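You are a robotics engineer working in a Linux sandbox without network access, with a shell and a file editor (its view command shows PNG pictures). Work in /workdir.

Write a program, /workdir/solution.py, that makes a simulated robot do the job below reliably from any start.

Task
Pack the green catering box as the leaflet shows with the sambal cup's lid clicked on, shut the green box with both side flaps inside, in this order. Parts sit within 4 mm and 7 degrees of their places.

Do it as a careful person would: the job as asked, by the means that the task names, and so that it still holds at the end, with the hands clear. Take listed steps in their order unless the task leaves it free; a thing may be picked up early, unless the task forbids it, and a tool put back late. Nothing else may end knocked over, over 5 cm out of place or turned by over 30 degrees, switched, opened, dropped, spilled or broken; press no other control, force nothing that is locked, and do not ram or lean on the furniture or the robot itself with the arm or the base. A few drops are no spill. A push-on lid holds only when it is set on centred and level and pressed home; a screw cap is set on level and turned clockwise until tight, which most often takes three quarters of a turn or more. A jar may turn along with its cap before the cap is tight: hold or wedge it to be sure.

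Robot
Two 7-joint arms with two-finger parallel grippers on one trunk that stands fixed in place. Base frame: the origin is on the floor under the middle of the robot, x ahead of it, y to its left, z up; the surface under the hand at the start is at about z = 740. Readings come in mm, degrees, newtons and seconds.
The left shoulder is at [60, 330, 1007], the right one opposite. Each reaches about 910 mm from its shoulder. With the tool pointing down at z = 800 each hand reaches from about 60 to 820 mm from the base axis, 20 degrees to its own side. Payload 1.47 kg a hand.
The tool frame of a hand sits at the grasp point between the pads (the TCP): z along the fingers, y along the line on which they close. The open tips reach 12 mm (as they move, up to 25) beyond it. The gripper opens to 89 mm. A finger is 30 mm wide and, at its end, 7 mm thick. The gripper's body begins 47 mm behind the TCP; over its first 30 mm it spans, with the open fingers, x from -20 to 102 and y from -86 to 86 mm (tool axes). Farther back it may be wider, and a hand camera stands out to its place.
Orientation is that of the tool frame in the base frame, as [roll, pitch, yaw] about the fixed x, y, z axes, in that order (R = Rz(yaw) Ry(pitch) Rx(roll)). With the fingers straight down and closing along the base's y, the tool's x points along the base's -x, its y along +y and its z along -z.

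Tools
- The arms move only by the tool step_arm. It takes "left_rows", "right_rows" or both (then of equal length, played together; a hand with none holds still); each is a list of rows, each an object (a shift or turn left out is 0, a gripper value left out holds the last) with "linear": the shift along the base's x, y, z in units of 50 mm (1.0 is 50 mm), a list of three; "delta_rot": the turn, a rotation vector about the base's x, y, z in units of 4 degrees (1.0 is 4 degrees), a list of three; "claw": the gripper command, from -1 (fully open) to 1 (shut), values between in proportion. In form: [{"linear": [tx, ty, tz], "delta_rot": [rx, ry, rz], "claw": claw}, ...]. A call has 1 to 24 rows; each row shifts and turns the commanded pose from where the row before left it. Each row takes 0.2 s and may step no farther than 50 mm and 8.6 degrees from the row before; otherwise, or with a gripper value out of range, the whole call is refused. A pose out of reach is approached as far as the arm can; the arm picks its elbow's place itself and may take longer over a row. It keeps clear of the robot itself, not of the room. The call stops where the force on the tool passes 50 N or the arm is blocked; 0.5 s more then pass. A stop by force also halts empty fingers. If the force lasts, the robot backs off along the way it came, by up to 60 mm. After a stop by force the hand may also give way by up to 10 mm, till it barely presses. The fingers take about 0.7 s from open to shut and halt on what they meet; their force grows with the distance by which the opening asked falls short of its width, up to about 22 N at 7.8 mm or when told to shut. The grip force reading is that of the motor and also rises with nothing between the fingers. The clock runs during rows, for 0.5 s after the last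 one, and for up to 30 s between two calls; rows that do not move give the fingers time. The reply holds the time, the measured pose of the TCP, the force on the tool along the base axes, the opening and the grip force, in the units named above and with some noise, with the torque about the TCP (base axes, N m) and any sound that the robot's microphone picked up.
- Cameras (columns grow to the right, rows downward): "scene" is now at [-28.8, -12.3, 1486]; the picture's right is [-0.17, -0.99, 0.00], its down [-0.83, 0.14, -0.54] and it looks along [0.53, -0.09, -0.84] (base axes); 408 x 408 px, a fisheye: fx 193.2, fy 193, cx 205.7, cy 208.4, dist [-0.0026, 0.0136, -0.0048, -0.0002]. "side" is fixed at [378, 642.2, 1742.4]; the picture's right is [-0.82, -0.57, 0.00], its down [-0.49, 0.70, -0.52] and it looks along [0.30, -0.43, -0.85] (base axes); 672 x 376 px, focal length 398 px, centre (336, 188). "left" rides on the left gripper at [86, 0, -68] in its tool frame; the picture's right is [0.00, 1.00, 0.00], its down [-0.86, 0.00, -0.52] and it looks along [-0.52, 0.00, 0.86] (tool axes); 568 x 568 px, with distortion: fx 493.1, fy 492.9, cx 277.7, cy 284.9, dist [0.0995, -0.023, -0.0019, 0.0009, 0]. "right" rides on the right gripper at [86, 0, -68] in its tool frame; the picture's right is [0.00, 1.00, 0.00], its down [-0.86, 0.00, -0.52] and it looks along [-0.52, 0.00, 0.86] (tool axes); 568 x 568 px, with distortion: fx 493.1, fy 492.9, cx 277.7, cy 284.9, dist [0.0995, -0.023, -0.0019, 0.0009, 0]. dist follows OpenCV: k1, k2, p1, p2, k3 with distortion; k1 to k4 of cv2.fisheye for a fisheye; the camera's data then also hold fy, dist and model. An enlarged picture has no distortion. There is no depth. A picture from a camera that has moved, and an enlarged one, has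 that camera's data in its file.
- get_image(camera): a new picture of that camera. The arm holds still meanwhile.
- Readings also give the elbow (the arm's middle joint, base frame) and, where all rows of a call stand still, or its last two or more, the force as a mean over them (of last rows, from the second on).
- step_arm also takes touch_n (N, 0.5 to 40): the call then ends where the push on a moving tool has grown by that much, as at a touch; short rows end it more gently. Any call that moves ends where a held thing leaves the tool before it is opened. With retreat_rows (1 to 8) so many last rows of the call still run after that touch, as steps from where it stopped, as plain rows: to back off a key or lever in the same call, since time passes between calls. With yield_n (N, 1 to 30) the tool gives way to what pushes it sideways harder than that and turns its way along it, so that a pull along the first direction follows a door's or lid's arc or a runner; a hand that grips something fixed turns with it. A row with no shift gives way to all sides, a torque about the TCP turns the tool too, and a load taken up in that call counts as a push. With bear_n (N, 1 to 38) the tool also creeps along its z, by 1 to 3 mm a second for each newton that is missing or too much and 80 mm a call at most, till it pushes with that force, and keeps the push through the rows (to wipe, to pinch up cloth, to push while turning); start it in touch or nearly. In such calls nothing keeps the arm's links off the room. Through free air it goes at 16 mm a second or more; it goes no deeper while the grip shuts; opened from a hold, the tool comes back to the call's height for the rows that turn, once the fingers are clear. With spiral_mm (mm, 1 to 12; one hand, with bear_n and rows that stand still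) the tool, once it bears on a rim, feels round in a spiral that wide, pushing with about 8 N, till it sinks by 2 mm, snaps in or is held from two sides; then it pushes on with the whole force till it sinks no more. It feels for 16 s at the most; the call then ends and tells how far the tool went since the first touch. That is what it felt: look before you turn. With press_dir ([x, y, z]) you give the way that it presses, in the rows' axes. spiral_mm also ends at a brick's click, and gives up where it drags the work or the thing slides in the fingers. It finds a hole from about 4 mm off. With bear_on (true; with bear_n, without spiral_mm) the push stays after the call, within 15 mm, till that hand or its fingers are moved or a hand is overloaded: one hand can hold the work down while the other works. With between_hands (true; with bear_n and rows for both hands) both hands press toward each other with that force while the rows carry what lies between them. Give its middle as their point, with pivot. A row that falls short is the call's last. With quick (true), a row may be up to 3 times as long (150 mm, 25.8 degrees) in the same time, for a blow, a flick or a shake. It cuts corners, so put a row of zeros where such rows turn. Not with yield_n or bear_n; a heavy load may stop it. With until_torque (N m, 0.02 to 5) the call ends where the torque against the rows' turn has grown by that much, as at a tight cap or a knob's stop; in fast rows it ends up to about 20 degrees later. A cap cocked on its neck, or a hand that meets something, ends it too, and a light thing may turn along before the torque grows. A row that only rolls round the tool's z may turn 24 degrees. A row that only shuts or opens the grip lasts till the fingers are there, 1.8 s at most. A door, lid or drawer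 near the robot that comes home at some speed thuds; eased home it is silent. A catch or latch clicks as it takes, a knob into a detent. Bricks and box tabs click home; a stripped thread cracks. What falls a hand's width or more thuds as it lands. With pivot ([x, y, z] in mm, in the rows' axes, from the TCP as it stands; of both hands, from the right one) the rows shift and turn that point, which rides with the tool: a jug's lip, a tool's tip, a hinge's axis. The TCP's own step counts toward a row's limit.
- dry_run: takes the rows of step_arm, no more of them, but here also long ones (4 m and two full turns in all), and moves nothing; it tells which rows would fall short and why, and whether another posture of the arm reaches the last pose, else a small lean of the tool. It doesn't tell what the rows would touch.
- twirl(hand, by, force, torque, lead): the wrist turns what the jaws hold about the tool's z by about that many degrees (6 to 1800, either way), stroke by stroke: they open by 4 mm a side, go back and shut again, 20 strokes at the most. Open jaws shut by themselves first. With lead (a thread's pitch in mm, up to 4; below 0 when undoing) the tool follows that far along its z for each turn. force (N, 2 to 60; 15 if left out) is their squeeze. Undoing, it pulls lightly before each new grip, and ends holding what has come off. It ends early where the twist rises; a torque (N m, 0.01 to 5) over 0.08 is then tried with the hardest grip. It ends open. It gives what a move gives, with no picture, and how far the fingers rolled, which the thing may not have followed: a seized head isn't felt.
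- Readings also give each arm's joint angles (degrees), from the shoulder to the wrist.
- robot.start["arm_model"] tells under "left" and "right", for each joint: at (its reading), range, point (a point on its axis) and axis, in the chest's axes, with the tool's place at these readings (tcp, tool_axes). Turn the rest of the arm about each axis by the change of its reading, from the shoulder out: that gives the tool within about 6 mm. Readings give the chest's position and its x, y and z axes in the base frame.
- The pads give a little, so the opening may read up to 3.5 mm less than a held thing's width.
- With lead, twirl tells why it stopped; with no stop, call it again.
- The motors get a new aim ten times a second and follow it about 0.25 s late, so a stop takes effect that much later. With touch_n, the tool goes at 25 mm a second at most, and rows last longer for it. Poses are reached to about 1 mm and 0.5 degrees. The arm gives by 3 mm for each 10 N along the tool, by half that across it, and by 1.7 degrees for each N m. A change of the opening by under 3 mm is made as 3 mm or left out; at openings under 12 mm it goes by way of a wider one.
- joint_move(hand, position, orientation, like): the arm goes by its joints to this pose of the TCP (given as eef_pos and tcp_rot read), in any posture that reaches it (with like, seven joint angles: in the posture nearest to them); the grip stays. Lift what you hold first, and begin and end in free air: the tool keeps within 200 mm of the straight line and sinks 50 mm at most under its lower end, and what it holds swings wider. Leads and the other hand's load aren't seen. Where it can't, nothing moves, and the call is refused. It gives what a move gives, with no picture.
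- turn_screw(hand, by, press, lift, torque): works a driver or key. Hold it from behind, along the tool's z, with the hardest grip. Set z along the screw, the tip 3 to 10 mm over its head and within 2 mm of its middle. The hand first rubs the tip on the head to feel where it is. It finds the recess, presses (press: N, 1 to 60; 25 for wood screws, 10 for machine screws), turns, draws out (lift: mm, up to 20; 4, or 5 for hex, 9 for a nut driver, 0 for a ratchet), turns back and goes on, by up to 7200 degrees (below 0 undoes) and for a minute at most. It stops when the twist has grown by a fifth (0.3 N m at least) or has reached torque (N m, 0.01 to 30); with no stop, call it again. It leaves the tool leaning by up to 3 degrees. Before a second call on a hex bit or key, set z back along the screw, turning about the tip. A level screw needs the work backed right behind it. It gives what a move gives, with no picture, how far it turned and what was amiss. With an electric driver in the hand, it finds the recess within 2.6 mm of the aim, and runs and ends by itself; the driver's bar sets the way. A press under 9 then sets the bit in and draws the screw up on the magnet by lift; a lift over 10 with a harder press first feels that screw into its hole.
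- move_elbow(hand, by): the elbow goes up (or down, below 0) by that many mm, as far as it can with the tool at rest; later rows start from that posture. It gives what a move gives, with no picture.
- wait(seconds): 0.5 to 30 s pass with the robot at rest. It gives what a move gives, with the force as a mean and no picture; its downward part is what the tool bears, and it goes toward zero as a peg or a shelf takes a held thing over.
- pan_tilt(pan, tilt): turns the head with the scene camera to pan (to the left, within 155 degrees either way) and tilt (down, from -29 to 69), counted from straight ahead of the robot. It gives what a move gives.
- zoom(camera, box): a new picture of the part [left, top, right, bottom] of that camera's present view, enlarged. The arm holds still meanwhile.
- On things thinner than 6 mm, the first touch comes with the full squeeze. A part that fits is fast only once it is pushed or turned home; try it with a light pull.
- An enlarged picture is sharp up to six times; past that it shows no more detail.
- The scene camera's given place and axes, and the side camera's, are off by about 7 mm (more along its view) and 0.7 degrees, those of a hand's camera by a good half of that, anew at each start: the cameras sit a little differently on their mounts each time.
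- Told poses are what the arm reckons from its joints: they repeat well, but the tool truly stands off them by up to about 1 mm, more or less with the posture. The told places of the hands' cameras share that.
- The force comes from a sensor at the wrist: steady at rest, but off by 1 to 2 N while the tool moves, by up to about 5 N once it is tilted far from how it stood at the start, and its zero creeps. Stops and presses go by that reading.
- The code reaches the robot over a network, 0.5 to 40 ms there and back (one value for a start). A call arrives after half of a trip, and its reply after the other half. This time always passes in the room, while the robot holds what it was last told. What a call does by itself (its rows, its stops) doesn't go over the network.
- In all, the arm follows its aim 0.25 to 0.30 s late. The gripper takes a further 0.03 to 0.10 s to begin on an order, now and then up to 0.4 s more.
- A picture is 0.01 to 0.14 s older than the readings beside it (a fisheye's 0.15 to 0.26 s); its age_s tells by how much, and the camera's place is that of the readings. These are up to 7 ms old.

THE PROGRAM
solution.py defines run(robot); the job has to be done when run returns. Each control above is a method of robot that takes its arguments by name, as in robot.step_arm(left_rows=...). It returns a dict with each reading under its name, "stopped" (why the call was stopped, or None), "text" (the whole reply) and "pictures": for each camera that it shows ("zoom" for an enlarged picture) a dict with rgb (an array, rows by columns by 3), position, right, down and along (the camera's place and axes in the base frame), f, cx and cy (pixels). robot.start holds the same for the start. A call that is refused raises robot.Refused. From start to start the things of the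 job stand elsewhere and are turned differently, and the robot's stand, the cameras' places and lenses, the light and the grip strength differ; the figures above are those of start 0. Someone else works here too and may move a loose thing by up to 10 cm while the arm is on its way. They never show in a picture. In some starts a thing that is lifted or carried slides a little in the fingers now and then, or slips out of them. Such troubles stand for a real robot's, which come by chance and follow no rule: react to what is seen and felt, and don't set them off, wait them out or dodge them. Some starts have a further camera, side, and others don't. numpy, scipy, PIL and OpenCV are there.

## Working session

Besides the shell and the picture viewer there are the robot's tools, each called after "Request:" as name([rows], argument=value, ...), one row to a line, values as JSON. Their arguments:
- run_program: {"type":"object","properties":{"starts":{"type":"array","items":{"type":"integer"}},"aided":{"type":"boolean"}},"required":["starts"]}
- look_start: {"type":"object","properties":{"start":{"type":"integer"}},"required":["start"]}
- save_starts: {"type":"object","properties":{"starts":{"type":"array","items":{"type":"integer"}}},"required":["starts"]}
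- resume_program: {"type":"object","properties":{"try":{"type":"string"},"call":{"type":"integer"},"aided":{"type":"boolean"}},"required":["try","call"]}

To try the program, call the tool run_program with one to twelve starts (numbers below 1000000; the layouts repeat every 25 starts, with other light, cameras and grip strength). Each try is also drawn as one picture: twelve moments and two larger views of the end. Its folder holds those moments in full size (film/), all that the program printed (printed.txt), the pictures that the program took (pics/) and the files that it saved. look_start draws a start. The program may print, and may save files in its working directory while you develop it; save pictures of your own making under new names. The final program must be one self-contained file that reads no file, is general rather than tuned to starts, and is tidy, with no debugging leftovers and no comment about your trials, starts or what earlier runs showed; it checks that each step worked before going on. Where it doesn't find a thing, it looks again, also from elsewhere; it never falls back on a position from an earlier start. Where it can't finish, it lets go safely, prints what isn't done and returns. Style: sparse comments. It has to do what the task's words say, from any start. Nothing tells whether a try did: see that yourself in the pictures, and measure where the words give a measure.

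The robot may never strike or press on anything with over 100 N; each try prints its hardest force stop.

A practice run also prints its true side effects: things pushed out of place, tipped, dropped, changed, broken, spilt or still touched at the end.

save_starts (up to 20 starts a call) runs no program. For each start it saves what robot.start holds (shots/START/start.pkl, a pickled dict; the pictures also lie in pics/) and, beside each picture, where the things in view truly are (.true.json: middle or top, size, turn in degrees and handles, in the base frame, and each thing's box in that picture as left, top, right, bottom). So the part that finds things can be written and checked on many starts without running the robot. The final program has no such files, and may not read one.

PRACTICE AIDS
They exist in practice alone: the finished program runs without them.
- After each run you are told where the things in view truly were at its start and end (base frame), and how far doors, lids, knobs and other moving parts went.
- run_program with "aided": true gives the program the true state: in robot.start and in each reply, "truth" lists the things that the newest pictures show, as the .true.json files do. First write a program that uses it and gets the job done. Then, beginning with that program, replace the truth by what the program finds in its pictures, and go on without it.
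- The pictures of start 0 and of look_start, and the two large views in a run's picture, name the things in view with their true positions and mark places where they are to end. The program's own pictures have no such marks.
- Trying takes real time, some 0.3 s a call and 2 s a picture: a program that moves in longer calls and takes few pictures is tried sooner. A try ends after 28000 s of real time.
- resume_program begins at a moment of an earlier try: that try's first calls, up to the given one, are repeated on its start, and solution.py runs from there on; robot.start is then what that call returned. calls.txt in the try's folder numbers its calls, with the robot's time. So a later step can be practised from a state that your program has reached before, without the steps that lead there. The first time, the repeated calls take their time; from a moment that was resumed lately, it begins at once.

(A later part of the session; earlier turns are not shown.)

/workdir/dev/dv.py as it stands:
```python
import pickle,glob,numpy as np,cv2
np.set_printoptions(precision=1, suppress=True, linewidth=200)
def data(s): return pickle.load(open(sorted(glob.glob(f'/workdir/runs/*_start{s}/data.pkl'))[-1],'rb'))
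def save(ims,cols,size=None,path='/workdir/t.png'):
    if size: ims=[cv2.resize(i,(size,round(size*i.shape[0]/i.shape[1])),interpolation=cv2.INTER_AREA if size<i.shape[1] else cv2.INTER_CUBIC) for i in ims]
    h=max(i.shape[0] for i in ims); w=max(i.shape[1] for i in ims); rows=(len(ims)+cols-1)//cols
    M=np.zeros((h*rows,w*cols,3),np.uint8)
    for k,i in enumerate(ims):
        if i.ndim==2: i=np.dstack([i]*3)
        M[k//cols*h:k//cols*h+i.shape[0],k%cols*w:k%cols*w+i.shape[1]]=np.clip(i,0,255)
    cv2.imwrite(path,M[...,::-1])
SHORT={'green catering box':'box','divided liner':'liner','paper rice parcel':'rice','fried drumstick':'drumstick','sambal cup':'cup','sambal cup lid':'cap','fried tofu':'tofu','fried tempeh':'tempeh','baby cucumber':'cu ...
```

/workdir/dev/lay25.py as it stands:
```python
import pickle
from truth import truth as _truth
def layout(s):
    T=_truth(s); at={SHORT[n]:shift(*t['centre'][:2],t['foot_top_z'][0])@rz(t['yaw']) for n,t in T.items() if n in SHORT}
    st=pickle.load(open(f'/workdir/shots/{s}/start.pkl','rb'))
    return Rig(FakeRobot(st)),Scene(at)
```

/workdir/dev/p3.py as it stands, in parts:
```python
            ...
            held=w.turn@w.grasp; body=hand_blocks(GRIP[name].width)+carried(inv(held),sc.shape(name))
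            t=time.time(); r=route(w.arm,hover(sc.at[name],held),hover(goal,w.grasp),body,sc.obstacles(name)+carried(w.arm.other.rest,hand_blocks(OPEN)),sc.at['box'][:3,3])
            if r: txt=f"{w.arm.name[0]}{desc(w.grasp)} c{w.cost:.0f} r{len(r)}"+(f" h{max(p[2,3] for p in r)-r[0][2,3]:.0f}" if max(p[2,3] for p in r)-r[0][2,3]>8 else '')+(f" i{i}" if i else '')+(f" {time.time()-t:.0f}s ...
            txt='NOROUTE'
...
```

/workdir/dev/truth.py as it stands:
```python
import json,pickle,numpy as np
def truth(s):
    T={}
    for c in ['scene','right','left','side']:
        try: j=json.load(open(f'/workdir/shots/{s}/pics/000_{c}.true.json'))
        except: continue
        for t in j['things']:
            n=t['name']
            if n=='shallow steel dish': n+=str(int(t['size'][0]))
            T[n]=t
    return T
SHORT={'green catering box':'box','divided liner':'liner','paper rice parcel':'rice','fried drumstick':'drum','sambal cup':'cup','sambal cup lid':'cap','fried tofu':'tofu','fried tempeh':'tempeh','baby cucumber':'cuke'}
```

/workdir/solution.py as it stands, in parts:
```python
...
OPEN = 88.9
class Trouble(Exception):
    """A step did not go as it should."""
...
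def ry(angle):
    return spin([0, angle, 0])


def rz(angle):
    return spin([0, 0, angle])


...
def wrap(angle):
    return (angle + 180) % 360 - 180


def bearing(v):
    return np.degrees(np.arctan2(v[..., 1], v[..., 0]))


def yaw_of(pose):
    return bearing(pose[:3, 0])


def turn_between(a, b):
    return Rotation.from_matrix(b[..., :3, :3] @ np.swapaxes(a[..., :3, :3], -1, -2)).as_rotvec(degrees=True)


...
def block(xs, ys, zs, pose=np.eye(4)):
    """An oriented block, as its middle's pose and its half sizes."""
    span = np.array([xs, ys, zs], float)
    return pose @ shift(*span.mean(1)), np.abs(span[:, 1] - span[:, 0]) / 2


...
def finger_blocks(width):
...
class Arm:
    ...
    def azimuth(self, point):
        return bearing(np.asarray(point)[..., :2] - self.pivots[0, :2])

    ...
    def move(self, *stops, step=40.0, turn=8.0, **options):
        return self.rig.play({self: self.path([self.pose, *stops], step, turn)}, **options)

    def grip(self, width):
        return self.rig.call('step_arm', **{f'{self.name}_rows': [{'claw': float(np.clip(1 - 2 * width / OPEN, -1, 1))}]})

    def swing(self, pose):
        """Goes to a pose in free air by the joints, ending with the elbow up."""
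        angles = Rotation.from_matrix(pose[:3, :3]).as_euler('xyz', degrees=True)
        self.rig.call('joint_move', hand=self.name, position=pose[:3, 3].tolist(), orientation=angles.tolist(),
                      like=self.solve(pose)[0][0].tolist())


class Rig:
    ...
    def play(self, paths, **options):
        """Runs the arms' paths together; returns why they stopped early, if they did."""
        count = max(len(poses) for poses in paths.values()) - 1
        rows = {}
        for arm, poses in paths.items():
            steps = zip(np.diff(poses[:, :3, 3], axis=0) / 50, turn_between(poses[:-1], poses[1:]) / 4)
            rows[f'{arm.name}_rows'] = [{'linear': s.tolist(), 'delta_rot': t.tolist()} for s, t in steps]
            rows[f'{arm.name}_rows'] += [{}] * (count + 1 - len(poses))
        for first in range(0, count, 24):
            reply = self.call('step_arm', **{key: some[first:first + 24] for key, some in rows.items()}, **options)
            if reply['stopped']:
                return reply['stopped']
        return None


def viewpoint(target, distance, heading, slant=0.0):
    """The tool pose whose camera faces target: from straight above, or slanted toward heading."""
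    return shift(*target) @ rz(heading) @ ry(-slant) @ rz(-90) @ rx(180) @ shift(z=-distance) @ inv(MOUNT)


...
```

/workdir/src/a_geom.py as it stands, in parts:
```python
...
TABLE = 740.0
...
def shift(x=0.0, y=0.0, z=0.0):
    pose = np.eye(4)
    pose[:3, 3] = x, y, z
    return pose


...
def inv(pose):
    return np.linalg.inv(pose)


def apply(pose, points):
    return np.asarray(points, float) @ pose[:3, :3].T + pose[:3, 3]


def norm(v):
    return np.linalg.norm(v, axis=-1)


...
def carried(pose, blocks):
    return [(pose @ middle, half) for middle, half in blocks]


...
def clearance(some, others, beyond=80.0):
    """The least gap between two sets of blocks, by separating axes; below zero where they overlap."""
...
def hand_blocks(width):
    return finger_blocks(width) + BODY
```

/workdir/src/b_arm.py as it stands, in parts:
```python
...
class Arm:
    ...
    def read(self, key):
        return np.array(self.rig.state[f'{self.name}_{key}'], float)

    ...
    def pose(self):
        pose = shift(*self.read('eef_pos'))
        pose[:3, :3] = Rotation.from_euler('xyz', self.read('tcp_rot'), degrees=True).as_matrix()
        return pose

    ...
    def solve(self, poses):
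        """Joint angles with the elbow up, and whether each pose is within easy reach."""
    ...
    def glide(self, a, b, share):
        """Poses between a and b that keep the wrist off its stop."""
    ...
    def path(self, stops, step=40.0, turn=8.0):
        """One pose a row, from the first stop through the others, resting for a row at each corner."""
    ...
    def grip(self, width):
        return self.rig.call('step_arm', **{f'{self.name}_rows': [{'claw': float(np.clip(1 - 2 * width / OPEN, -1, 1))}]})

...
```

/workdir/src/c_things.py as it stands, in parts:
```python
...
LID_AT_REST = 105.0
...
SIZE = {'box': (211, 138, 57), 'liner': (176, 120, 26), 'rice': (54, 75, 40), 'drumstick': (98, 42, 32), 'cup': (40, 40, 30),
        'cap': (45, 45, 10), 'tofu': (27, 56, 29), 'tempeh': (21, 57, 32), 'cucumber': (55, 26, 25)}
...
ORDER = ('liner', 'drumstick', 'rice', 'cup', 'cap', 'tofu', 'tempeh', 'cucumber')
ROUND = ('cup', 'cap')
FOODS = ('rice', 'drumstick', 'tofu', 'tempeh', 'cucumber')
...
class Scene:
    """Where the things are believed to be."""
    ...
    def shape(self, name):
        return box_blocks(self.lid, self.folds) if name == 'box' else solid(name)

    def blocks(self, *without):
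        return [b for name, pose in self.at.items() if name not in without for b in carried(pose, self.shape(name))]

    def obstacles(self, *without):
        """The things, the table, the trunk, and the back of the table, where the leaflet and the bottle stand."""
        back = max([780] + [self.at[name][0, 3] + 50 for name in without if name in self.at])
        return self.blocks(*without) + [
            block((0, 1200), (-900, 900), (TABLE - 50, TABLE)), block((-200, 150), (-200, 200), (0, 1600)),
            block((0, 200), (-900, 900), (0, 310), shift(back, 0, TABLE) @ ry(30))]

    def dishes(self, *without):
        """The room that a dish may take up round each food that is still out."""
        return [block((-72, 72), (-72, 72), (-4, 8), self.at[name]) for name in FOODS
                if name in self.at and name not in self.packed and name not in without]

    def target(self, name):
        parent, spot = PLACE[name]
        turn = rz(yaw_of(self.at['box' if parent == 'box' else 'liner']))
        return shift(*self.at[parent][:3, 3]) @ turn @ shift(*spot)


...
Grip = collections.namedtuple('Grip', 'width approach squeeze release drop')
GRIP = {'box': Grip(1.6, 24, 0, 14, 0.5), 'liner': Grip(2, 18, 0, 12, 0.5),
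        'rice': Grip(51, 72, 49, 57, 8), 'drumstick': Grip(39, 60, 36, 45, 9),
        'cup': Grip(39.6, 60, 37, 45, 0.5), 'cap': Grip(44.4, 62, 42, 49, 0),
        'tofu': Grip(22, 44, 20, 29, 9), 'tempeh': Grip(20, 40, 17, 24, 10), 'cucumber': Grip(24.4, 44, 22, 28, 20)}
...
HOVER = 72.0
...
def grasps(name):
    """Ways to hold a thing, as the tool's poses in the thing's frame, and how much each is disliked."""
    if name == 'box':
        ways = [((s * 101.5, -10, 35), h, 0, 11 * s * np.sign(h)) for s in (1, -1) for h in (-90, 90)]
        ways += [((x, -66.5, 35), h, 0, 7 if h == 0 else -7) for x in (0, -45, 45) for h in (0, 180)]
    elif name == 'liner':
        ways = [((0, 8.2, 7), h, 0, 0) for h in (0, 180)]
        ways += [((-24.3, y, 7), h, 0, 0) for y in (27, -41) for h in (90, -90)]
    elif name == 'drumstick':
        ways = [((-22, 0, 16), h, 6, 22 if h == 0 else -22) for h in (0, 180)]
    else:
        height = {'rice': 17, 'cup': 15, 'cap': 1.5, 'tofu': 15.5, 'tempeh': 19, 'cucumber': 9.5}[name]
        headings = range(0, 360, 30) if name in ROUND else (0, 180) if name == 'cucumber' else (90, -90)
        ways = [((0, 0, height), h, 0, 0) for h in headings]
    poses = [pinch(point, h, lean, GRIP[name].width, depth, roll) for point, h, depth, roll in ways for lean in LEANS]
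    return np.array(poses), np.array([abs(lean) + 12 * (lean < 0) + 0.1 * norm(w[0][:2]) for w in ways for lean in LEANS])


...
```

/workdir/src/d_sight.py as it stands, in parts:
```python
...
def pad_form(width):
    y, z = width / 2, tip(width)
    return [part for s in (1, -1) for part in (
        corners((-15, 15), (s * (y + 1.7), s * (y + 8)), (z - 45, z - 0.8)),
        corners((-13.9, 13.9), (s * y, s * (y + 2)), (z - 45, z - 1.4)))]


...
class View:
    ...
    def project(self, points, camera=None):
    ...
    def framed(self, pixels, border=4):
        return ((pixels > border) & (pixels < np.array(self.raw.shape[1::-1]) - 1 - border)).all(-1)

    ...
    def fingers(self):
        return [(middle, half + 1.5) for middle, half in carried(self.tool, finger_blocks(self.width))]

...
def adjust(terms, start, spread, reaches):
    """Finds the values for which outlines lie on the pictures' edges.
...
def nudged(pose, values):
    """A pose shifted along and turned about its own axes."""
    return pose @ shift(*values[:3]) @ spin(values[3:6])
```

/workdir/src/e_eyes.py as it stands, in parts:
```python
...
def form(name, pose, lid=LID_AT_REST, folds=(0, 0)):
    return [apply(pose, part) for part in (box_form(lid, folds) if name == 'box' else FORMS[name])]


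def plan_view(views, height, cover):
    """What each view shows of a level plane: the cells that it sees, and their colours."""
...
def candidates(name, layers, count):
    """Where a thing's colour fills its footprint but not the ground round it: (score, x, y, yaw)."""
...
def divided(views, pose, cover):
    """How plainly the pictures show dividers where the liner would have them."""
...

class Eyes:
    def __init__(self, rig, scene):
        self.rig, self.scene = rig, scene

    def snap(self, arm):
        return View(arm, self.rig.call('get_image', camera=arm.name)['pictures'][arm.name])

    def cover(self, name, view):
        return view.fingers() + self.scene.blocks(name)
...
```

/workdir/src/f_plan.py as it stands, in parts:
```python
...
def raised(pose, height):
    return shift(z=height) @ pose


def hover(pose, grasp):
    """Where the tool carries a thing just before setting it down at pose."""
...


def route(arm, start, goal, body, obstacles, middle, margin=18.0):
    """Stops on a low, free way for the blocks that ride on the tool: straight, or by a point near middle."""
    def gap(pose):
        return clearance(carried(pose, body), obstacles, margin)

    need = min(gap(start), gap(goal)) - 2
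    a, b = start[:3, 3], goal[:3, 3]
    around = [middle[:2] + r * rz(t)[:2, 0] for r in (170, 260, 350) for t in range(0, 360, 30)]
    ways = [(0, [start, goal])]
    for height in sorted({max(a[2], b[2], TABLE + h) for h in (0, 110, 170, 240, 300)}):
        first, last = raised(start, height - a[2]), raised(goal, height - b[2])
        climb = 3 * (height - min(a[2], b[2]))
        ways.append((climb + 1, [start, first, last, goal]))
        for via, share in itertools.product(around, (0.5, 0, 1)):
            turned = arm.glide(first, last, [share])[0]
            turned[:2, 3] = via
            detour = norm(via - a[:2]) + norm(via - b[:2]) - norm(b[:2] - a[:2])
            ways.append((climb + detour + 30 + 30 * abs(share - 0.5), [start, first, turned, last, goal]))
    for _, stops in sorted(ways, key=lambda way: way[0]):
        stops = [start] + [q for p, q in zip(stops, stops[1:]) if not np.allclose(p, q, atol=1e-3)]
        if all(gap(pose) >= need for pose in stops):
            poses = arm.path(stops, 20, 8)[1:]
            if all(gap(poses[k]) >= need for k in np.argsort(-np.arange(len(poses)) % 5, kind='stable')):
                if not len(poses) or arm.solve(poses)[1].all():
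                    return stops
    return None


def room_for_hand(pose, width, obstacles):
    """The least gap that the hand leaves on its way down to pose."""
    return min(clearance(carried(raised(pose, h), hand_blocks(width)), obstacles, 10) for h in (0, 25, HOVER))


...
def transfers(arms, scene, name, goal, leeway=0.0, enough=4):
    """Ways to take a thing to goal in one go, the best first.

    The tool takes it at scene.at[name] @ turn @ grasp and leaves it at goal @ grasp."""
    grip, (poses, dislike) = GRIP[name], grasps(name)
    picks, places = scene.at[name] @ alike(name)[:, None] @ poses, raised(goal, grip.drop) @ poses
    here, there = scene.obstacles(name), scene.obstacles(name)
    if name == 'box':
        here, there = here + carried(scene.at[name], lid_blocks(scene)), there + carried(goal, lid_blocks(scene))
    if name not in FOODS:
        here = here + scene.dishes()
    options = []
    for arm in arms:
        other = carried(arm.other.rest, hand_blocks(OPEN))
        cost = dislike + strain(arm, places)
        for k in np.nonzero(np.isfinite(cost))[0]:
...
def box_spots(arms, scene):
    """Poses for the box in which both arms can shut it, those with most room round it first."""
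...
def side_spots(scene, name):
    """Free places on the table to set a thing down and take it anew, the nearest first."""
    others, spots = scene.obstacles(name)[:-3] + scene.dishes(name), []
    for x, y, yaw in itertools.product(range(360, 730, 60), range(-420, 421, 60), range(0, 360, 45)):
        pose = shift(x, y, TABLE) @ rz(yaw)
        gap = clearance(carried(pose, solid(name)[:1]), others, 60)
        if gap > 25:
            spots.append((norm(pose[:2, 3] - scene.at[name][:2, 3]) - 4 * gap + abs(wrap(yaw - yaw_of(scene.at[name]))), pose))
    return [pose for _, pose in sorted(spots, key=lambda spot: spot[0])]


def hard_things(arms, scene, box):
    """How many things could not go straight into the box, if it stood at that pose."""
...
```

```bash
cd /workdir; python3 - <<'E'
p='/workdir/src/f_plan.py'; s=open(p).read()
a=s.index('def route'); b=s.index('def room_for_hand')
s=s[:a]+'''def route(arm, start, goal, body, obstacles, box, margin=15.0):
    """Stops on a low, free way for the blocks that ride on the tool: straight, or round an end of the box."""
    def gap(pose):
        return clearance(carried(pose, body), obstacles, margin)

    need = min(gap(start), gap(goal)) - 2
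    ends = apply(inv(box), [start[:3, 3], goal[:3, 3]])
    detours = [apply(box, [(x, y, 0) for y in ys])[:, :2] for x in (-320, -250, -190, 190, 250, 320)
               for ys in (ends[:1, 1], ends[1:, 1], ends[:, 1], (ends[0, 1], -30), (-30, ends[1, 1]))]
    ways = [(0, [goal])]
    for height in sorted({max(start[2, 3], goal[2, 3], TABLE + h) for h in (0, 130, 180, 240, 300)}):
        first, last = (raised(pose, height - pose[2, 3]) for pose in (start, goal))
        climb = 6 * (height - min(start[2, 3], goal[2, 3]))
        ways.append((climb, [first, last, goal]))
        for points, shares in itertools.product(detours, ((0.4, 0.8), (0, 1), (0, 0), (1, 1))):
            between = arm.glide(first, last, shares[:len(points)])
            between[:, :2, 3] = points
            length = norm(np.diff([start[:2, 3], *points, goal[:2, 3]], axis=0)).sum()
            ways.append((climb + length + 40 * len(points), [first, *between, last, goal]))
    for _, stops in sorted(ways, key=lambda way: way[0]):
        stops = [q for p, q in zip([start] + stops, stops) if not np.allclose(p, q, atol=0.01)] or [goal]
        if all(gap(pose) >= need for pose in stops):
            poses = arm.path([start, *stops], 20, 8)[1:]
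            if all(gap(poses[k]) >= need for k in np.argsort(np.arange(len(poses)) % 5)) and arm.solve(poses)[1].all():
                return stops
    return None


'''+s[b:]
s=s.replace("raised(goal, grip.drop) @ poses","goal @ shift(*grip.drop) @ poses").replace("leaves it at goal @ grasp","leaves it at goal @ drop @ grasp")
open(p,'w').write(s)
p='/workdir/src/c_things.py'; s=open(p).read()
a=s.index("GRIP = {"); b=s.index("LEANS =")
s=s[:a]+'''GRIP = {'box': Grip(1.6, 24, 0, 14, (0, 0, 0.5)),
        'liner': Grip(2, 18, 0, 12, (0, 0, 0.5)),
        'rice': Grip(51, 72, 49, 56, (0, 0, 8)),
        'drumstick': Grip(39, 60, 36, 43, (0, 0, 14)),
        'cup': Grip(39.6, 60, 37, 45, (0, 0, 0.5)),
        'cap': Grip(44.4, 62, 42, 49, (0, 0, 0)),
        'tofu': Grip(22, 44, 20, 28, (0, 0, 9)),
        'tempeh': Grip(20, 40, 17, 23.5, (0, 0, 10)),
        'cucumber': Grip(24.4, 44, 22, 27, (0, 1.5, 15))}
'''+s[b:]
s=s.replace("ways = [((-22, 0, 16), h, 6, 22 if h == 0 else -22) for h in (0, 180)]","ways = [((-20, 0, 14.3), h, 5, 19 if h == 0 else -19) for h in (0, 180)]")
open(p,'w').write(s)
E
sed -i "s/,sc.at\['box'\]\[:3,3\])/,sc.at['box'])/; s/r\[0\]\[2,3\]/r[-1][2,3]/g" dev/p3.py
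(python3 dev/p3.py 0 1 2 3 4 5 6 7 8 9 10 11 12 > /tmp/a.txt &  python3 dev/p3.py 13 14 15 16 17 18 19 20 21 22 23 24 > /tmp/b.txt; wait); cat /tmp/a.txt /tmp/b.txt
```

```text
0 box [370.   0.] -90 n1 h0 1.4s | box:l0/0 c9 r1 | line:l0/0 c16 r2 | drum:l0/0 c52 r3 | rice:l270/0 c14 r4 h18 | cup:r180/0 c4 r3 | cap:l330/26 c56 r3 | tofu:r90/0 c23 r2 | temp:r90/0 c17 r3 h64 | cucu:r180/-20 c61 r2
1 box [466.  35.] -90 n2 h0 2.7s | box:l270/0 c29 r1 | line:l90/0 c19 r2 | drum:l0/0 c49 r2 | rice:l270/0 c16 r4 h18 | cup:l0/12 c22 r2 | cap:r180/0 c22 r2 | tofu:r90/0 c23 r2 | temp:r90/0 c17 r3 h64 | cucu:r180/20 c62 r2
2 box [370.   0.] -90 n2 h0 2.8s | box:l0/0 c12 r1 | line:l0/0 c9 r2 | drum:l0/0 c47 r2 | rice:l90/26 c63 r4 h64 2s | cup:r180/0 c23 r5 h19 | cap:l0/0 c18 r3 | tofu:r90/0 c23 r2 | temp:r90/0 c17 r2 | cucu:r180/-20 c61 r2
3 box [466.   0.] -75 n1 h0 1.6s | box:r180/0 c18 r1 | line:l0/0 c21 r2 | drum:l0/0 c49 r3 | rice:l270/0 c30 r2 | cup:r180/0 c7 r1 | cap:r150/0 c18 r2 | tofu:r90/0 c23 r3 h67 | temp:r90/0 c24 r3 h64 | cucu:r180/20 c68 r2
4 box [370.   0.] -90 n8 h1 11.6s | box:l0/0 c21 r1 | line:NONE | drum:l0/0 c47 r3 | rice:l270/0 c14 r4 h18 | cup:l0/0 c4 r3 | cap:r150/0 c18 r2 | tofu:r90/12 c40 r2 | temp:r90/12 c26 r2 | cucu:r180/20 c65 r2
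5 box [ 370. -105.] -120 n1 h0 1.7s | box:r270/0 c18 r1 | line:l90/0 c20 r1 | drum:l0/0 c63 r2 | rice:l270/0 c51 r3 h68 | cup:r180/0 c6 r4 h69 2s | cap:r210/-20 c46 r3 | tofu:r90/0 c25 r2 | temp:r270/0 c14 r2 | cucu:r180/-20 c75 r5 h20
6 box [466.   0.] -90 n1 h0 1.6s | box:r180/0 c9 r1 | line:l0/0 c18 r2 | drum:l0/0 c57 r3 | rice:l270/0 c22 r4 h18 | cup:r180/0 c4 r2 | cap:r180/0 c18 r2 | tofu:r90/0 c23 r3 h67 | temp:r90/0 c17 r3 h64 | cucu:r180/-20 c66 r2
7 box [434.  35.] -90 n1 h0 1.6s | box:l0/0 c10 r1 | line:l90/0 c20 r2 | drum:l0/0 c50 r3 | rice:l270/0 c16 r4 h18 | cup:r180/0 c7 r2 | cap:r180/0 c22 r2 | tofu:r90/12 c36 r2 | temp:r90/12 c23 r2 | cucu:r180/20 c67 r2
8 box [434. -70.] -90 n1 h0 1.5s | box:r180/0 c18 r1 | line:l90/0 c24 r2 | drum:l0/0 c45 r2 | rice:l90/26 c58 r4 h14 | cup:r180/0 c4 r3 h69 | cap:r30/32 c66 r3 h138 | tofu:r90/12 c42 r2 | temp:r90/12 c29 r2 | cucu:r180/20 c56 r2
9 box [434. -35.] -90 n1 h0 1.6s | box:l0/0 c20 r1 | line:l90/0 c15 r2 | drum:l0/0 c47 r2 | rice:l270/0 c39 r2 | cup:r180/20 c37 r3 | cap:r180/0 c21 r3 | tofu:r90/0 c23 r2 | temp:r90/0 c17 r2 | cucu:r180/-20 c58 r3
10 box [402. 140.] -75 n1 h0 1.6s | box:l270/0 c20 r1 | line:l0/0 c23 r2 | drum:l0/0 c43 r3 | rice:l270/0 c15 r3 | cup:r180/0 c17 r1 | cap:r180/0 c32 r2 | tofu:r90/0 c32 r3 h67 | temp:r90/12 c26 r1 | cucu:r180/20 c78 r3 h20
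11 box [498. -35.] -90 n1 h0 1.6s | box:l0/0 c13 r1 | line:l90/0 c15 r1 | drum:l0/0 c38 r2 | rice:l90/26 c58 r2 | cup:r180/0 c5 r1 | cap:r30/20 c47 r3 | tofu:r90/12 c38 r2 | temp:r90/12 c25 r2 | cucu:r180/20 c53 r3
12 box [466.   0.] -75 n8 h1 12.7s | box:r180/0 c27 r1 | line:l0/0 c17 r2 | drum:l0/0 c35 r2 | rice:NONE | cup:r180/0 c5 r1 | cap:r150/0 c18 r2 | tofu:r90/12 c40 r2 | temp:r90/12 c33 r3 h61 | cucu:r180/20 c56 r2
13 box [370. -35.] -60 n2 h0 2.9s | box:l0/0 c16 r1 | line:l0/0 c17 r3 | drum:l0/0 c49 r3 h136 | rice:l270/0 c8 r5 h18 | cup:r180/0 c40 r3 | cap:r30/26 c59 r2 | tofu:r90/0 c23 r2 | temp:r90/0 c17 r3 h64 | cucu:r180/-20 c56 r2
14 box [434. -70.] -90 n8 h1 12.0s | box:r180/0 c14 r1 | line:l0/0 c20 r3 h26 | drum:l0/0 c46 r3 | rice:l270/0 c15 r2 | cup:r180/0 c4 r2 | cap:r180/0 c24 r1 | tofu:r270/26 c64 r3 | temp:r90/12 c32 r2 | cucu:NONE
15 box [498. -35.] -90 n8 h1 11.9s | box:r180/0 c8 r1 | line:l0/0 c11 r2 | drum:l0/0 c46 r2 | rice:NONE | cup:r180/0 c9 r1 | cap:r150/0 c19 r3 h33 | tofu:r270/26 c67 r2 | temp:r90/32 c62 r4 h120 3s | cucu:r180/26 c64 r3
16 box [ 370. -105.] -105 n1 h0 1.5s | box:r270/12 c33 r1 | line:l0/0 c27 r2 | drum:l0/0 c70 r2 | rice:l270/0 c21 r2 | cup:r180/0 c6 r4 h19 | cap:r180/0 c19 r3 h143 | tofu:r90/0 c24 r5 h17 | temp:r270/0 c17 r5 h14 1s | cucu:r0/20 c63 r3 1s
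17 box [434. -70.] -90 n1 h0 1.5s | box:r180/0 c13 r1 | line:l90/0 c21 r2 | drum:l0/0 c54 r2 | rice:l270/0 c15 r2 | cup:r180/0 c4 r3 | cap:r150/0 c19 r2 | tofu:r90/0 c33 r2 | temp:r90/12 c29 r2 | cucu:r180/20 c63 r3
18 box [402.   0.] -90 n1 h0 1.5s | box:r180/0 c27 r1 | line:r180/12 c34 r2 | drum:l0/0 c47 r3 | rice:l270/0 c15 r4 h18 | cup:r180/0 c4 r2 | cap:r150/0 c23 r2 | tofu:r270/20 c54 r2 | temp:r90/12 c33 r2 | cucu:r0/26 c71 r2
19 box [434.  70.] -90 n1 h0 1.6s | box:l0/0 c14 r1 | line:l0/0 c20 r2 | drum:l0/0 c48 r3 | rice:l270/0 c24 r4 h18 | cup:l0/0 c5 r3 | cap:r150/0 c26 r2 | tofu:r90/20 c51 r2 | temp:r90/12 c32 r2 | cucu:l0/32 c68 r3
20 box [402. -70.] -105 n1 h0 1.6s | box:l0/0 c24 r1 | line:l180/0 c25 r2 | drum:l0/0 c60 r2 | rice:l270/0 c19 r4 h18 | cup:l0/12 c27 r2 | cap:r150/0 c18 r3 | tofu:r90/12 c40 r4 h65 2s | temp:r90/12 c26 r4 h61 2s | cucu:r0/20 c67 r3
21 box [466.  35.] -90 n1 h0 1.5s | box:l0/0 c10 r1 | line:l180/0 c23 r2 | drum:l0/0 c58 r3 | rice:l270/0 c16 r4 h18 | cup:r180/0 c7 r1 | cap:r30/20 c48 r2 | tofu:r90/0 c23 r2 | temp:r90/0 c17 r3 h64 | cucu:r180/-20 c65 r2
22 box [ 434. -140.] -90 n1 h0 1.5s | box:r0/0 c26 r1 | line:l0/0 c21 r2 | drum:l0/0 c47 r2 | rice:l270/0 c31 r2 | cup:r180/0 c8 r2 | cap:r150/0 c21 r3 | tofu:r90/12 c45 r2 | temp:r90/12 c35 r2 | cucu:r180/20 c62 r3
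23 box [370.   0.] -90 n2 h0 3.0s | box:l0/0 c20 r1 | line:l0/0 c10 r2 | drum:l0/0 c51 r2 | rice:l90/26 c63 r4 h64 2s | cup:r30/20 c39 r2 | cap:r180/0 c25 r3 h33 | tofu:r90/0 c23 r2 | temp:r90/0 c17 r2 | cucu:r180/-20 c61 r5 h20
24 box [370.   0.] -90 n1 h0 1.4s | box:l0/0 c26 r1 | line:l90/0 c13 r2 | drum:l0/0 c53 r2 | rice:l270/0 c32 r4 h18 | cup:l0/0 c6 r3 1s | cap:r180/12 c39 r2 | tofu:r90/0 c23 r2 | temp:r90/0 c17 r2 | cucu:r180/20 c67 r3
```

```bash
cd /workdir; python3 - <<'E'
p='/workdir/src/c_things.py'; s=open(p).read()
a=s.index("    def obstacles(self"); b=s.index("    def dishes(")
s=s[:a]+'''    def obstacles(self, *without):
        """The things, the table, the trunk, and what lies behind the things, where the leaflet and the bottle stand."""
        room = [block((0, 1200), (-900, 900), (TABLE - 50, TABLE)), block((-200, 150), (-200, 200), (0, 1600))]
        for y in range(-600, 601, 200):
            back = max([780] + [pose[0, 3] + 50 for pose in self.at.values() if abs(pose[1, 3] - y) < 220])
            room.append(block((0, 200), (-100, 100), (0, 310), shift(back, y, TABLE) @ ry(30)))
        return self.blocks(*without) + room

'''+s[b:]
open(p,'w').write(s)
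p='/workdir/src/f_plan.py'; s=open(p).read()
s=s.replace("scene.obstacles(name)[:-3] + scene.dishes(name)","scene.blocks(name) + scene.dishes(name)")
s=s.replace("    here, there = scene.obstacles(name), scene.obstacles(name)\n","    here = there = scene.obstacles(name)\n")
s=s.replace("need = min(gap(start), gap(goal)) - 2","need = max(min(gap(start), gap(goal)), 0) - 2")
open(p,'w').write(s)
p='/workdir/src/e_eyes.py'; s=open(p).read()
a=s.index("class Eyes:")
s=s[:a]+'''UPRIGHT = (30, 30, 0.01, 0.01, 0.01, 20)
ANY_LEVEL = (30, 30, 2, 0.01, 0.01, 20)
SURE = {'rice': 0.55, 'drumstick': 0.55, 'cucumber': 0.55}


class Eyes:
    def __init__(self, rig, scene):
        self.rig, self.scene = rig, scene

    def snap(self, arm):
        return View(arm, self.rig.call('get_image', camera=arm.name)['pictures'][arm.name])

    def cover(self, name, view):
        return view.fingers() + self.scene.blocks(name)

    def balance(self, views):
        for arm in self.rig.arms:
            pixels = np.concatenate([v.raw[:350:4, ::4].reshape(-1, 3) for v in views if v.arm is arm]) + 1
            arm.grey = (np.median(pixels / pixels[:, 1:2], 0) * np.median(pixels[:, 1])).astype(np.float32)

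    def calibrate(self, views, sightings):
        """Finds how the cameras sit on the hands, from the fingers and from things seen from several sides."""
        def camera(view, values):
            return nudged(view.tool @ view.arm.told_mount, values[3 - 3 * view.arm.side:])

        def pads(view):
            return lambda values: (camera(view, values), [apply(view.tool, part) for part in pad_form(view.width)])

        def placed(name, values):
            x, y, yaw = values[13 + 3 * list(sightings).index(name):][:3]
            return self.scene.at[name] @ shift(x, y) @ rz(yaw)

        def thing(view, name):
            return lambda values: (camera(view, values), form(name, placed(name, values), LID_AT_REST + values[12]))

        terms = [(view, 'fingers', carried(view.tool, finger_blocks(view.width)[1::5]), pads(view)) for view in views]
        terms += [(view, name, self.cover(name, view), thing(view, name)) for name in sightings
                  for view in sightings[name] if view.framed(view.project(self.scene.at[name][:3, 3]), -60)]
        start = np.zeros(13 + 3 * len(sightings))
        for arm in self.rig.arms:
            offset = inv(arm.told_mount) @ arm.mount
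            start[3 - 3 * arm.side:][:6] = *offset[:3, 3], *turn_between(np.eye(4), offset)
        if sightings:
            values = adjust(terms, start, [4, 4, 6, 0.7, 0.7, 0.7] * 2 + [3] + [4, 4, 2] * len(sightings), (10, 5, 3, 3))[0]
        else:
            values = adjust(terms, start, [3, 3, 5, 0.3, 0.3, 0.3] * 2 + [1], (45, 30, 15, 6, 3, 3))[0]
        for arm in self.rig.arms:
            arm.mount = nudged(arm.told_mount, values[3 - 3 * arm.side:])
        self.scene.at.update({name: placed(name, values) for name in sightings})

    def fit(self, name, views, guess, spread=UPRIGHT, reaches=(12, 5, 3, 3)):
        """The pose near guess that suits the views best, and how well it does."""
        def model(view):
            return lambda values: (view.camera, form(name, nudged(guess, values), self.scene.lid + values[6]))

        views = [view for view in views if view.framed(view.project(guess[:3, 3]), -150)]
        terms = [(view, name, self.cover(name, view), model(view)) for view in views]
        values, agreement, count = adjust(terms, np.zeros(7), [*spread, 3], reaches)
        return nudged(guess, values), agreement * min(1, count / 20)

    def search(self, name, views):
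        """Where the views show a thing most plainly, and how plainly."""
        best = None, 0.0
        layers = plan_view(views, TABLE + (55 if name == 'box' else 20), self.scene.blocks(name, *ORDER))
        for score, x, y, yaw in candidates(name, layers, 4):
            for turn in (0, 180) if name in ('box', 'drumstick') else (-12, 12) if name == 'rice' else (0,):
                guess = shift(x, y, TABLE + 4 * (name in FOODS)) @ rz(yaw + turn)
                pose, agreement = self.fit(name, views, guess, reaches=(40, 25, 12, 5, 3) if name == 'box' else (16, 8, 4, 3))
                if name == 'liner':
                    pose = max((pose, pose @ rz(180)), key=lambda p: divided(views, p, self.scene.blocks(name)))
                rating = agreement * min(1, score / (0.45 if name in ('box', 'liner') else 0.7))
                best = max(best, (pose, rating), key=lambda found: found[1])
        return best
'''
open(p,'w').write(s)
E
cat > src/g_job.py <<'E'


# ---------------------------------------------------------------- the job

def apart(a, b):
    return norm(a[:3, 3] - b[:3, 3])


def level(pose):
    return shift(*pose[:3, 3]) @ rz(yaw_of(pose))


class Job:
    def __init__(self, robot):
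        self.rig, self.scene = Rig(robot), Scene()
        self.arms, self.eyes = self.rig.arms, Eyes(self.rig, self.scene)
        self.overview = []

    # ------------------------------------------------------------ getting about

    def way_to(self, arm, goal):
        body, name = hand_blocks(arm.width), None
        if arm.load:
            name, held = arm.load
            body += carried(held, self.scene.shape(name))
        obstacles = self.scene.obstacles(name) + carried(arm.other.pose, hand_blocks(OPEN))
        return route(arm, arm.pose, goal, body, obstacles, self.scene.at.get('box', shift(450)))

    def travel(self, arm, *goals):
        """Goes to the first of the goals that can be reached."""
        if goals[0] is not arm.rest:
            self.park(arm.other)
        for goal in np.array(goals)[arm.solve(goals)[1]][:6]:
            stops = self.way_to(arm, goal)
            if stops:
                return self.step(arm, *stops)
        raise Trouble(f'the {arm.name} hand has no free way')

    def step(self, arm, *stops, **options):
        stopped = arm.move(*stops, **options)
        if stopped:
            raise Trouble(stopped)

    def settle(self, arm, goal):
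        for _ in range(2):
            if apart(arm.pose, goal) > 0.4:
                self.step(arm, goal)

    def park(self, arm):
        if apart(arm.pose, arm.rest) > 20:
            self.travel(arm, arm.rest)

    # ------------------------------------------------------------ looking

    def look(self, arm, point, distance=300, slant=0, turn=0):
        """A picture of a point from about that side."""
        tries = itertools.product((0, 50, 110), (0, 8, -8, 16, 26), (0, 25, -25, 50, -50, 80, -80))
        poses = [viewpoint(point, distance + d, arm.azimuth(point) + turn + t, slant + s)
                 for d, s, t in sorted(tries, key=lambda k: k[0] / 4 + 2 * abs(k[1]) + abs(k[2]) / 3)]
        obstacles = self.scene.obstacles()
        if not arm.load and arm.width < OPEN - 5:
            arm.grip(OPEN)
        self.travel(arm, *[pose for pose in poses if clearance(carried(pose, hand_blocks(OPEN)), obstacles, 25) > 20])
        return self.eyes.snap(arm)

    def survey(self):
        left, right = self.arms
        for arm in self.arms:
            arm.swing(viewpoint([420, arm.side * 250, TABLE], 500, 0))
        views = self.overview = [self.eyes.snap(arm) for arm in self.arms]
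        rounds = [{arm: viewpoint([x, arm.side * 280, TABLE], 480, 0, slant) for arm in self.arms}
                  for x, slant in ((680, 25), (690, 5))]
        rounds += [{left: viewpoint([450, 0, TABLE], 500, -30), right: right.rest},
                   {left: left.rest, right: viewpoint([720, 0, TABLE], 480, 25, 5)}]
        for goals in rounds:
            self.rig.play({arm: arm.path([arm.pose, goal]) for arm, goal in goals.items()})
            views += [self.eyes.snap(arm) for arm, goal in goals.items() if goal is not arm.rest]
        self.eyes.balance(views)
        self.eyes.calibrate(views[:4], {})
        for name in ('box',) + ORDER:
            pose, rating = self.eyes.search(name, views)
            if rating > 0.6:
                self.scene.at[name] = pose
        for name in ('box',) + ORDER:
            if name not in self.scene.at:
                self.hunt(name, np.array([560, 0, TABLE]), 520)

    def nearest_arm(self, point):
        return min(self.arms, key=lambda arm: -arm.side * point[1] + 0.15 * norm(arm.pose[:3, 3] - point))

    def hunt(self, name, around, radius=250):
        """Looks for a thing from ever more places, beginning at around."""
        spots = [np.array([x, y, TABLE]) for x in (400, 570, 740) for y in range(-450, 451, 180)]
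        spots = sorted((spot for spot in spots if norm(spot - around) < radius + 130), key=lambda spot: norm(spot - around))
        views = []
        for spot, slant in [(around, 25), (around, 0)] + [(spot, slant) for slant in (0, 25) for spot in spots]:
            try:
                views.append(self.look(self.nearest_arm(spot), [*spot[:2], TABLE], 420, slant))
            except Trouble:
                continue
            pose, rating = self.eyes.search(name, views)
            if rating > 0.6 and len(views) > 1:
                self.scene.at[name] = pose
                return views
        raise Trouble(f'the {name} was not found')

    def update(self, name, views, spread=UPRIGHT):
        """Corrects the belief about a thing; False if the views do not show it there."""
        pose, agreement = self.eyes.fit(name, views, self.scene.at[name], spread)
        if agreement > 0.55:
            self.scene.at[name] = pose
        return agreement > 0.55

    def middle(self, name):
        return apply(self.scene.at[name], (0, 0, SIZE[name][2] / 2))

    # ------------------------------------------------------------ handling

    def take(self, name, way):
        arm, grip, hold = way.arm, GRIP[name], way.turn @ way.grasp
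        lean = np.degrees(np.arccos(-hold[2, 2]))
        views = [self.look(arm, self.middle(name), 400 if name == 'box' else 300, 25 if lean > 15 else 0)]
        before = self.scene.at[name]
        if not self.update(name, views) or apart(before, self.scene.at[name]) > 10:
            return False
        arm.grip(grip.approach)
        self.travel(arm, hover(self.scene.at[name], hold))
        views.append(self.eyes.snap(arm))
        if not self.update(name, views, ANY_LEVEL if name in FOODS else UPRIGHT):
            return False
        goal = self.scene.at[name] @ hold
        self.step(arm, raised(goal, 45))
        self.step(arm, goal, step=10, touch_n=6)
        self.settle(arm, goal)
        arm.grip(grip.squeeze)
        if abs(arm.width - grip.width) > 4:
            raise Trouble(f'the {name} is not between the fingers')
        arm.load = name, inv(arm.pose) @ self.scene.at[name] @ way.turn
        self.gripped = self.eyes.snap(arm)
        self.step(arm, hover(self.scene.at[name], hold), step=20)
        return True

    def put(self, arm, aim):
        """Sets the load down where aim(), asked anew at the last moment, says."""
        name, held = arm.load
        grip = GRIP[name]
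        self.travel(arm, hover(aim() @ shift(*grip.drop), inv(held)))
        view = self.eyes.snap(arm)
        goal = aim() @ shift(*grip.drop) @ inv(held)
        self.step(arm, raised(goal, 30))
        self.step(arm, goal, step=10, touch_n=6)
        self.settle(arm, goal)
        if name == 'cap':
            self.press(arm, 20)
        self.scene.at[name] = aim()
        arm.grip(grip.release)
        arm.load = None
        self.step(arm, raised(arm.pose, HOVER), step=20)

    def press(self, arm, force):
        return self.rig.call('step_arm', **{f'{arm.name}_rows': [{}] * 8}, bear_n=force, press_dir=[0, 0, -1])

    def carry(self, name, aim):
        for _ in range(4):
            ways = transfers(self.arms, self.scene, name, aim()) or transfers(self.arms, self.scene, name, aim(), 3)
            if not ways:
                self.set_aside(name, aim())
            elif self.take(name, ways[0]):
                self.put(ways[0].arm, aim)
                return ways[0].arm
            else:
                self.hunt(name, self.middle(name))
        raise Trouble(f'the {name} could not be taken')

    def set_aside(self, name, goal):
        """Puts a thing where it can be taken in a way that suits its goal."""
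        for spot in side_spots(self.scene, name)[:60]:
            then = Scene({**self.scene.at, name: spot}, self.scene.packed)
            if transfers(self.arms, self.scene, name, spot, enough=1) and transfers(self.arms, then, name, goal, enough=1):
                return self.carry(name, lambda: spot)
        raise Trouble(f'the {name} is out of reach')

    def set_box(self):
        """Stands the box where both hands can shut it."""
        choices = []
        for spot in itertools.islice(box_spots(self.arms, self.scene), 5):
            if spot is self.scene.at['box'] or transfers(self.arms, self.scene, 'box', spot, enough=1):
                choices.append((hard_things(self.arms, self.scene, spot), len(choices), spot))
                if not choices[-1][0]:
                    break
        if not choices:
            raise Trouble('there is no room for the box')
        spot = min(choices)[2]
        first = self.carry('box', lambda: spot) if spot is not self.scene.at['box'] else self.rig.right
        views = [self.look(arm, self.middle('box'), 380, 0, turn) for arm in (first, first.other) for turn in (-70, 0, 70)]
        if not self.update('box', views):
            raise Trouble('the box is not where it was set down')
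        still = {name: self.overview for name in ('liner', 'cap', 'cup', 'tofu', 'drumstick')}
        self.eyes.calibrate(views + self.overview[:4], {'box': views, **still})

    def pack(self, name):
        arm = self.carry(name, lambda: self.scene.target(name))
        self.scene.packed.append(name)
        views = [self.look(arm, self.middle('box') - (20, 0, 0), 280, slant, turn) for slant, turn in ((20, -25 * arm.side), (0, 30 * arm.side))]
        self.update('box', views)
        self.update('liner', views)
        self.update(name, views, ANY_LEVEL)

    def shut(self):
        pass


def run(robot):
    job = Job(robot)
    try:
        job.survey()
        job.set_box()
        for name in ORDER:
            job.pack(name)
        job.shut()
    except Trouble as trouble:
        print('Not done:', trouble)
    for arm in job.arms:
        job.park(arm)
E
cat > dev/wrap.py <<'E'


# ================= dev only
import pickle, time as _time, traceback
np.set_printoptions(precision=1, suppress=True, linewidth=200)
SHORT={'green catering box':'box','divided liner':'liner','paper rice parcel':'rice','fried drumstick':'drumstick','sambal cup':'cup','sambal cup lid':'cap','fried tofu':'tofu','fried tempeh':'tempeh','baby cucumber':'cucumber'}
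TR={}; LOG=open('log.txt','w'); SHOTS=[]; J=[None]; NC=[0]; CTX=[]
def log(*a): print(f"[{NC[0]} {J[0].rig.state['time']:.0f}]",*a,file=LOG,flush=True)
def tpose(n):
    t=TR[n]; return shift(*t['centre'][:2],t['centre'][2]-t['size'][2]/2)@rz(t['yaw'])
def terr(n,P):
    if n not in TR or P is None: return ''
    T=tpose(n); per=360 if n in('box','liner','drumstick') else 180
    d=apply(P,(0,0,TR[n]['size'][2]/2))-TR[n]['centre']; d=d@level(P)[:3,:3]
    return f"err {d} "+('' if n in ROUND else f"{(yaw_of(P)-yaw_of(T)+per/2)%per-per/2:.1f}")
_call=Rig.call
def call(self,tool,**k):
    r=_call(self,tool,**k); NC[0]+=1
    for t in r.get('truth') or []: TR[SHORT.get(t['name'],t['name'])]=t
    if r.get('stopped'): log('STOP',tool,r['stopped'][:200])
    if r.get('sound') or 'click' in r['text'] or 'thud' in r['text']: log('SOUND',r.get('sound'),[l for l in r['text'].split('\n') if 'click' in l or 'thud' in l or 'sound' in l])
    return r
Rig.call=call
_snap=Eyes.snap
def snap(self,arm):
    v=_snap(self,arm); v.index=len(SHOTS)
    pic=dict(v.picture); pic['rgb']=cv2.imencode('.png',np.asarray(pic['rgb']))[1]
    SHOTS.append(dict(hand=arm.name,pic=pic,width=arm.width,truth=dict(TR),at=dict(self.scene.at),load=arm.load,ctx=list(CTX),call=NC[0],mount=arm.mount,grey=arm.grey,packed=list(self.scene.packed)))
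    return v
Eyes.snap=snap
_fit=Eyes.fit
def fit(self,name,views,guess,*a,**k):
    P,q=_fit(self,name,views,guess,*a,**k)
    if not CTX or CTX[-1]!='search': log('  fit',name,[v.index for v in views],f'{q:.2f} moved {apart(P,guess):.1f}',terr(name,P))
    return P,q
Eyes.fit=fit
def traced(cls,fn,after=None,quiet=False):
    f=getattr(cls,fn)
    def g(self,*a,**k):
        CTX.append(fn); t=_time.process_time()
        if not quiet: log(fn,*[x if isinstance(x,str) else x.name for x in a if isinstance(x,(str,Arm))])
        try: r=f(self,*a,**k)
        except Trouble as e: log('TROUBLE in',fn,e); raise
        finally: CTX.pop()
        if after: after(self,r,*a)
        return r
    setattr(cls,fn,g)
traced(Eyes,'search',lambda s,r,n,v:log('  search',n,len(v),f'{r[1]:.2f}',terr(n,r[0])),True)
traced(Eyes,'calibrate',lambda s,r,*a:log('  mounts',*[np.r_[(inv(m.told_mount)@m.mount)[:3,3],10*turn_between(m.told_mount,m.mount)] for m in s.rig.arms],terr('box',s.scene.at.get('box'))))
def desc(G): return f"{round(bearing(G[:3,1])+90)%360}/{np.degrees(np.arcsin(G[2,0])):.0f}"
traced(Job,'take',lambda s,r,n,w:log('  took',r,w.arm.name,desc(w.grasp),f'cost {w.cost:.0f} width {w.arm.width} force {w.arm.read("finger_force")}'))
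for fn in ('put','hunt','set_aside','set_box','shut'): traced(Job,fn)
def result(n):
    if n not in TR or 'box' not in TR: return '?'
    B=tpose('box'); want=Scene({'box':B}); want.at['liner']=want.target('liner'); want.at['cup']=want.target('cup'); W=want.target(n); per=360 if n in('liner','drumstick') else 180
    return f"{n[:4]}{apply(inv(W),TR[n]['centre'])-(0,0,TR[n]['size'][2]/2)}"+('' if n in ROUND else f"{(TR[n]['yaw']-yaw_of(B)+per/2)%per-per/2:.0f}")
def packed(s,r,n):
    log('  RESULT',result(n)); pickle.dump(dict(at=s.scene.at,packed=s.scene.packed,mounts=[(a.mount,a.told_mount,a.grey) for a in s.arms],start=START),open(f'state_{NC[0]}.pkl','wb'))
traced(Job,'pack',packed)
_grip=Arm.grip
def grip(self,w):
    r=_grip(self,w)
    if w<55 and CTX and CTX[-1] in ('take',): log('  grip',w,self.width,self.read('finger_force'))
    return r
Arm.grip=grip
_init=Job.__init__
def init(self,robot): _init(self,robot); J[0]=self
Job.__init__=init
_run=run
def run(robot):
    global START
    START={k:v for k,v in robot.start.items() if k!='pictures'}; START['pictures']={h:robot.start['pictures'][h] for h in ('left','right') if h in robot.start.get('pictures',{})}
    t=_time.process_time()
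    try: _run(robot)
    except Exception: log(traceback.format_exc()); print(traceback.format_exc()[-300:])
    pickle.dump(dict(shots=SHOTS,start=START),open('shots.pkl','wb'))
    print(f"t={J[0].rig.state['time']:.0f} cpu={_time.process_time()-t:.0f}",*([result(n) for n in ORDER] if TR else []))
E
cat > dev.sh <<'E'
#!/bin/bash
cd /workdir; cat src/*.py dev/wrap.py "$@" > solution.py; python3 -m py_compile solution.py
E
chmod +x dev.sh; ./dev.sh; cat > dev/p5.py <<'E'
exec(open('/workdir/dev/env.py').read()); exec(open('/workdir/dev/lay25.py').read())
rig,sc=layout(0)
for a in rig.arms:
    P=[viewpoint([420,a.side*250,TABLE],500,0)]+[viewpoint([x, a.side * 280, TABLE], 480, 0, slant) for x, slant in ((680, 25), (690, 5))]+[a.rest]
    print([p[:3,3] for p in P],*a.solve(P))
E
python3 dev/p5.py
```

```text
[array([ 381.7,  250. , 1137.3]), array([ 485.8,  280. , 1065.7]), array([ 618.9,  280. , 1112.5]), array([ 330.,  420., 1080.])] [[ 20.4 -51.8   0.  140.9 -11.8  61.8  23.3]
 [  1.6 -39.3   0.  161.2 -35.1   2.4  36. ]
 [  6.   -9.1   0.  117.9  -6.1  35.3   9.9]
 [-21.4 -46.4   0.  138.7   3.7  78.4 -21.8]] [ True False  True  True]
[array([ 381.7, -250. , 1137.3]), array([ 485.8, -280. , 1065.7]), array([ 618.9, -280. , 1112.5]), array([ 330., -420., 1080.])] [[ 20.4 -51.8   0.  140.9 -11.8  61.8  23.3]
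 [  1.6 -39.3   0.  161.2 -35.    2.4  35.9]
 [  6.   -9.1   0.  117.9  -6.1  35.3   9.8]
 [-21.4 -46.4   0.  138.7   3.7  78.4 -21.8]] [ True False  True  True]
```

```bash
cd /workdir; cat > dev/p5.py <<'E'
exec(open('/workdir/dev/env.py').read()); exec(open('/workdir/dev/lay25.py').read())
rig,sc=layout(0); a=rig.left
for x,d,s in ((560,520,10),(570,480,8),(600,500,12),(620,520,15)):
    P=viewpoint([x,280,TABLE],d,0,s); print(x,d,s,P[:3,3],*a.solve(P))
E
python3 dev/p5.py; sed -i 's/viewpoint(\[x, arm.side \* 280, TABLE\], 480, 0, slant)/viewpoint([x, arm.side * 280, TABLE], 500, 0, slant)/; s/((680, 25), (690, 5))/((590, 12), (690, 3))/' src/g_job.py; ./dev.sh
```

```text
560 520 10 [ 449.8  280.  1144.3] [[ 10.1 -46.1   0.  143.3  -9.8  42.4  14.9]] [ True]
570 480 8 [ 479.5  280.  1108.3] [[  8.6 -38.6   0.  143.9  -9.3  36.2  14.2]] [ True]
600 500 12 [ 479.9  280.  1120.6] [[  8.6 -40.6   0.  145.5 -10.9  32.7  15.5]] [ True]
620 520 15 [ 475.   280.  1133.1] [[  8.7 -43.2   0.  146.8 -12.2  31.1  16.5]] [ True]
```

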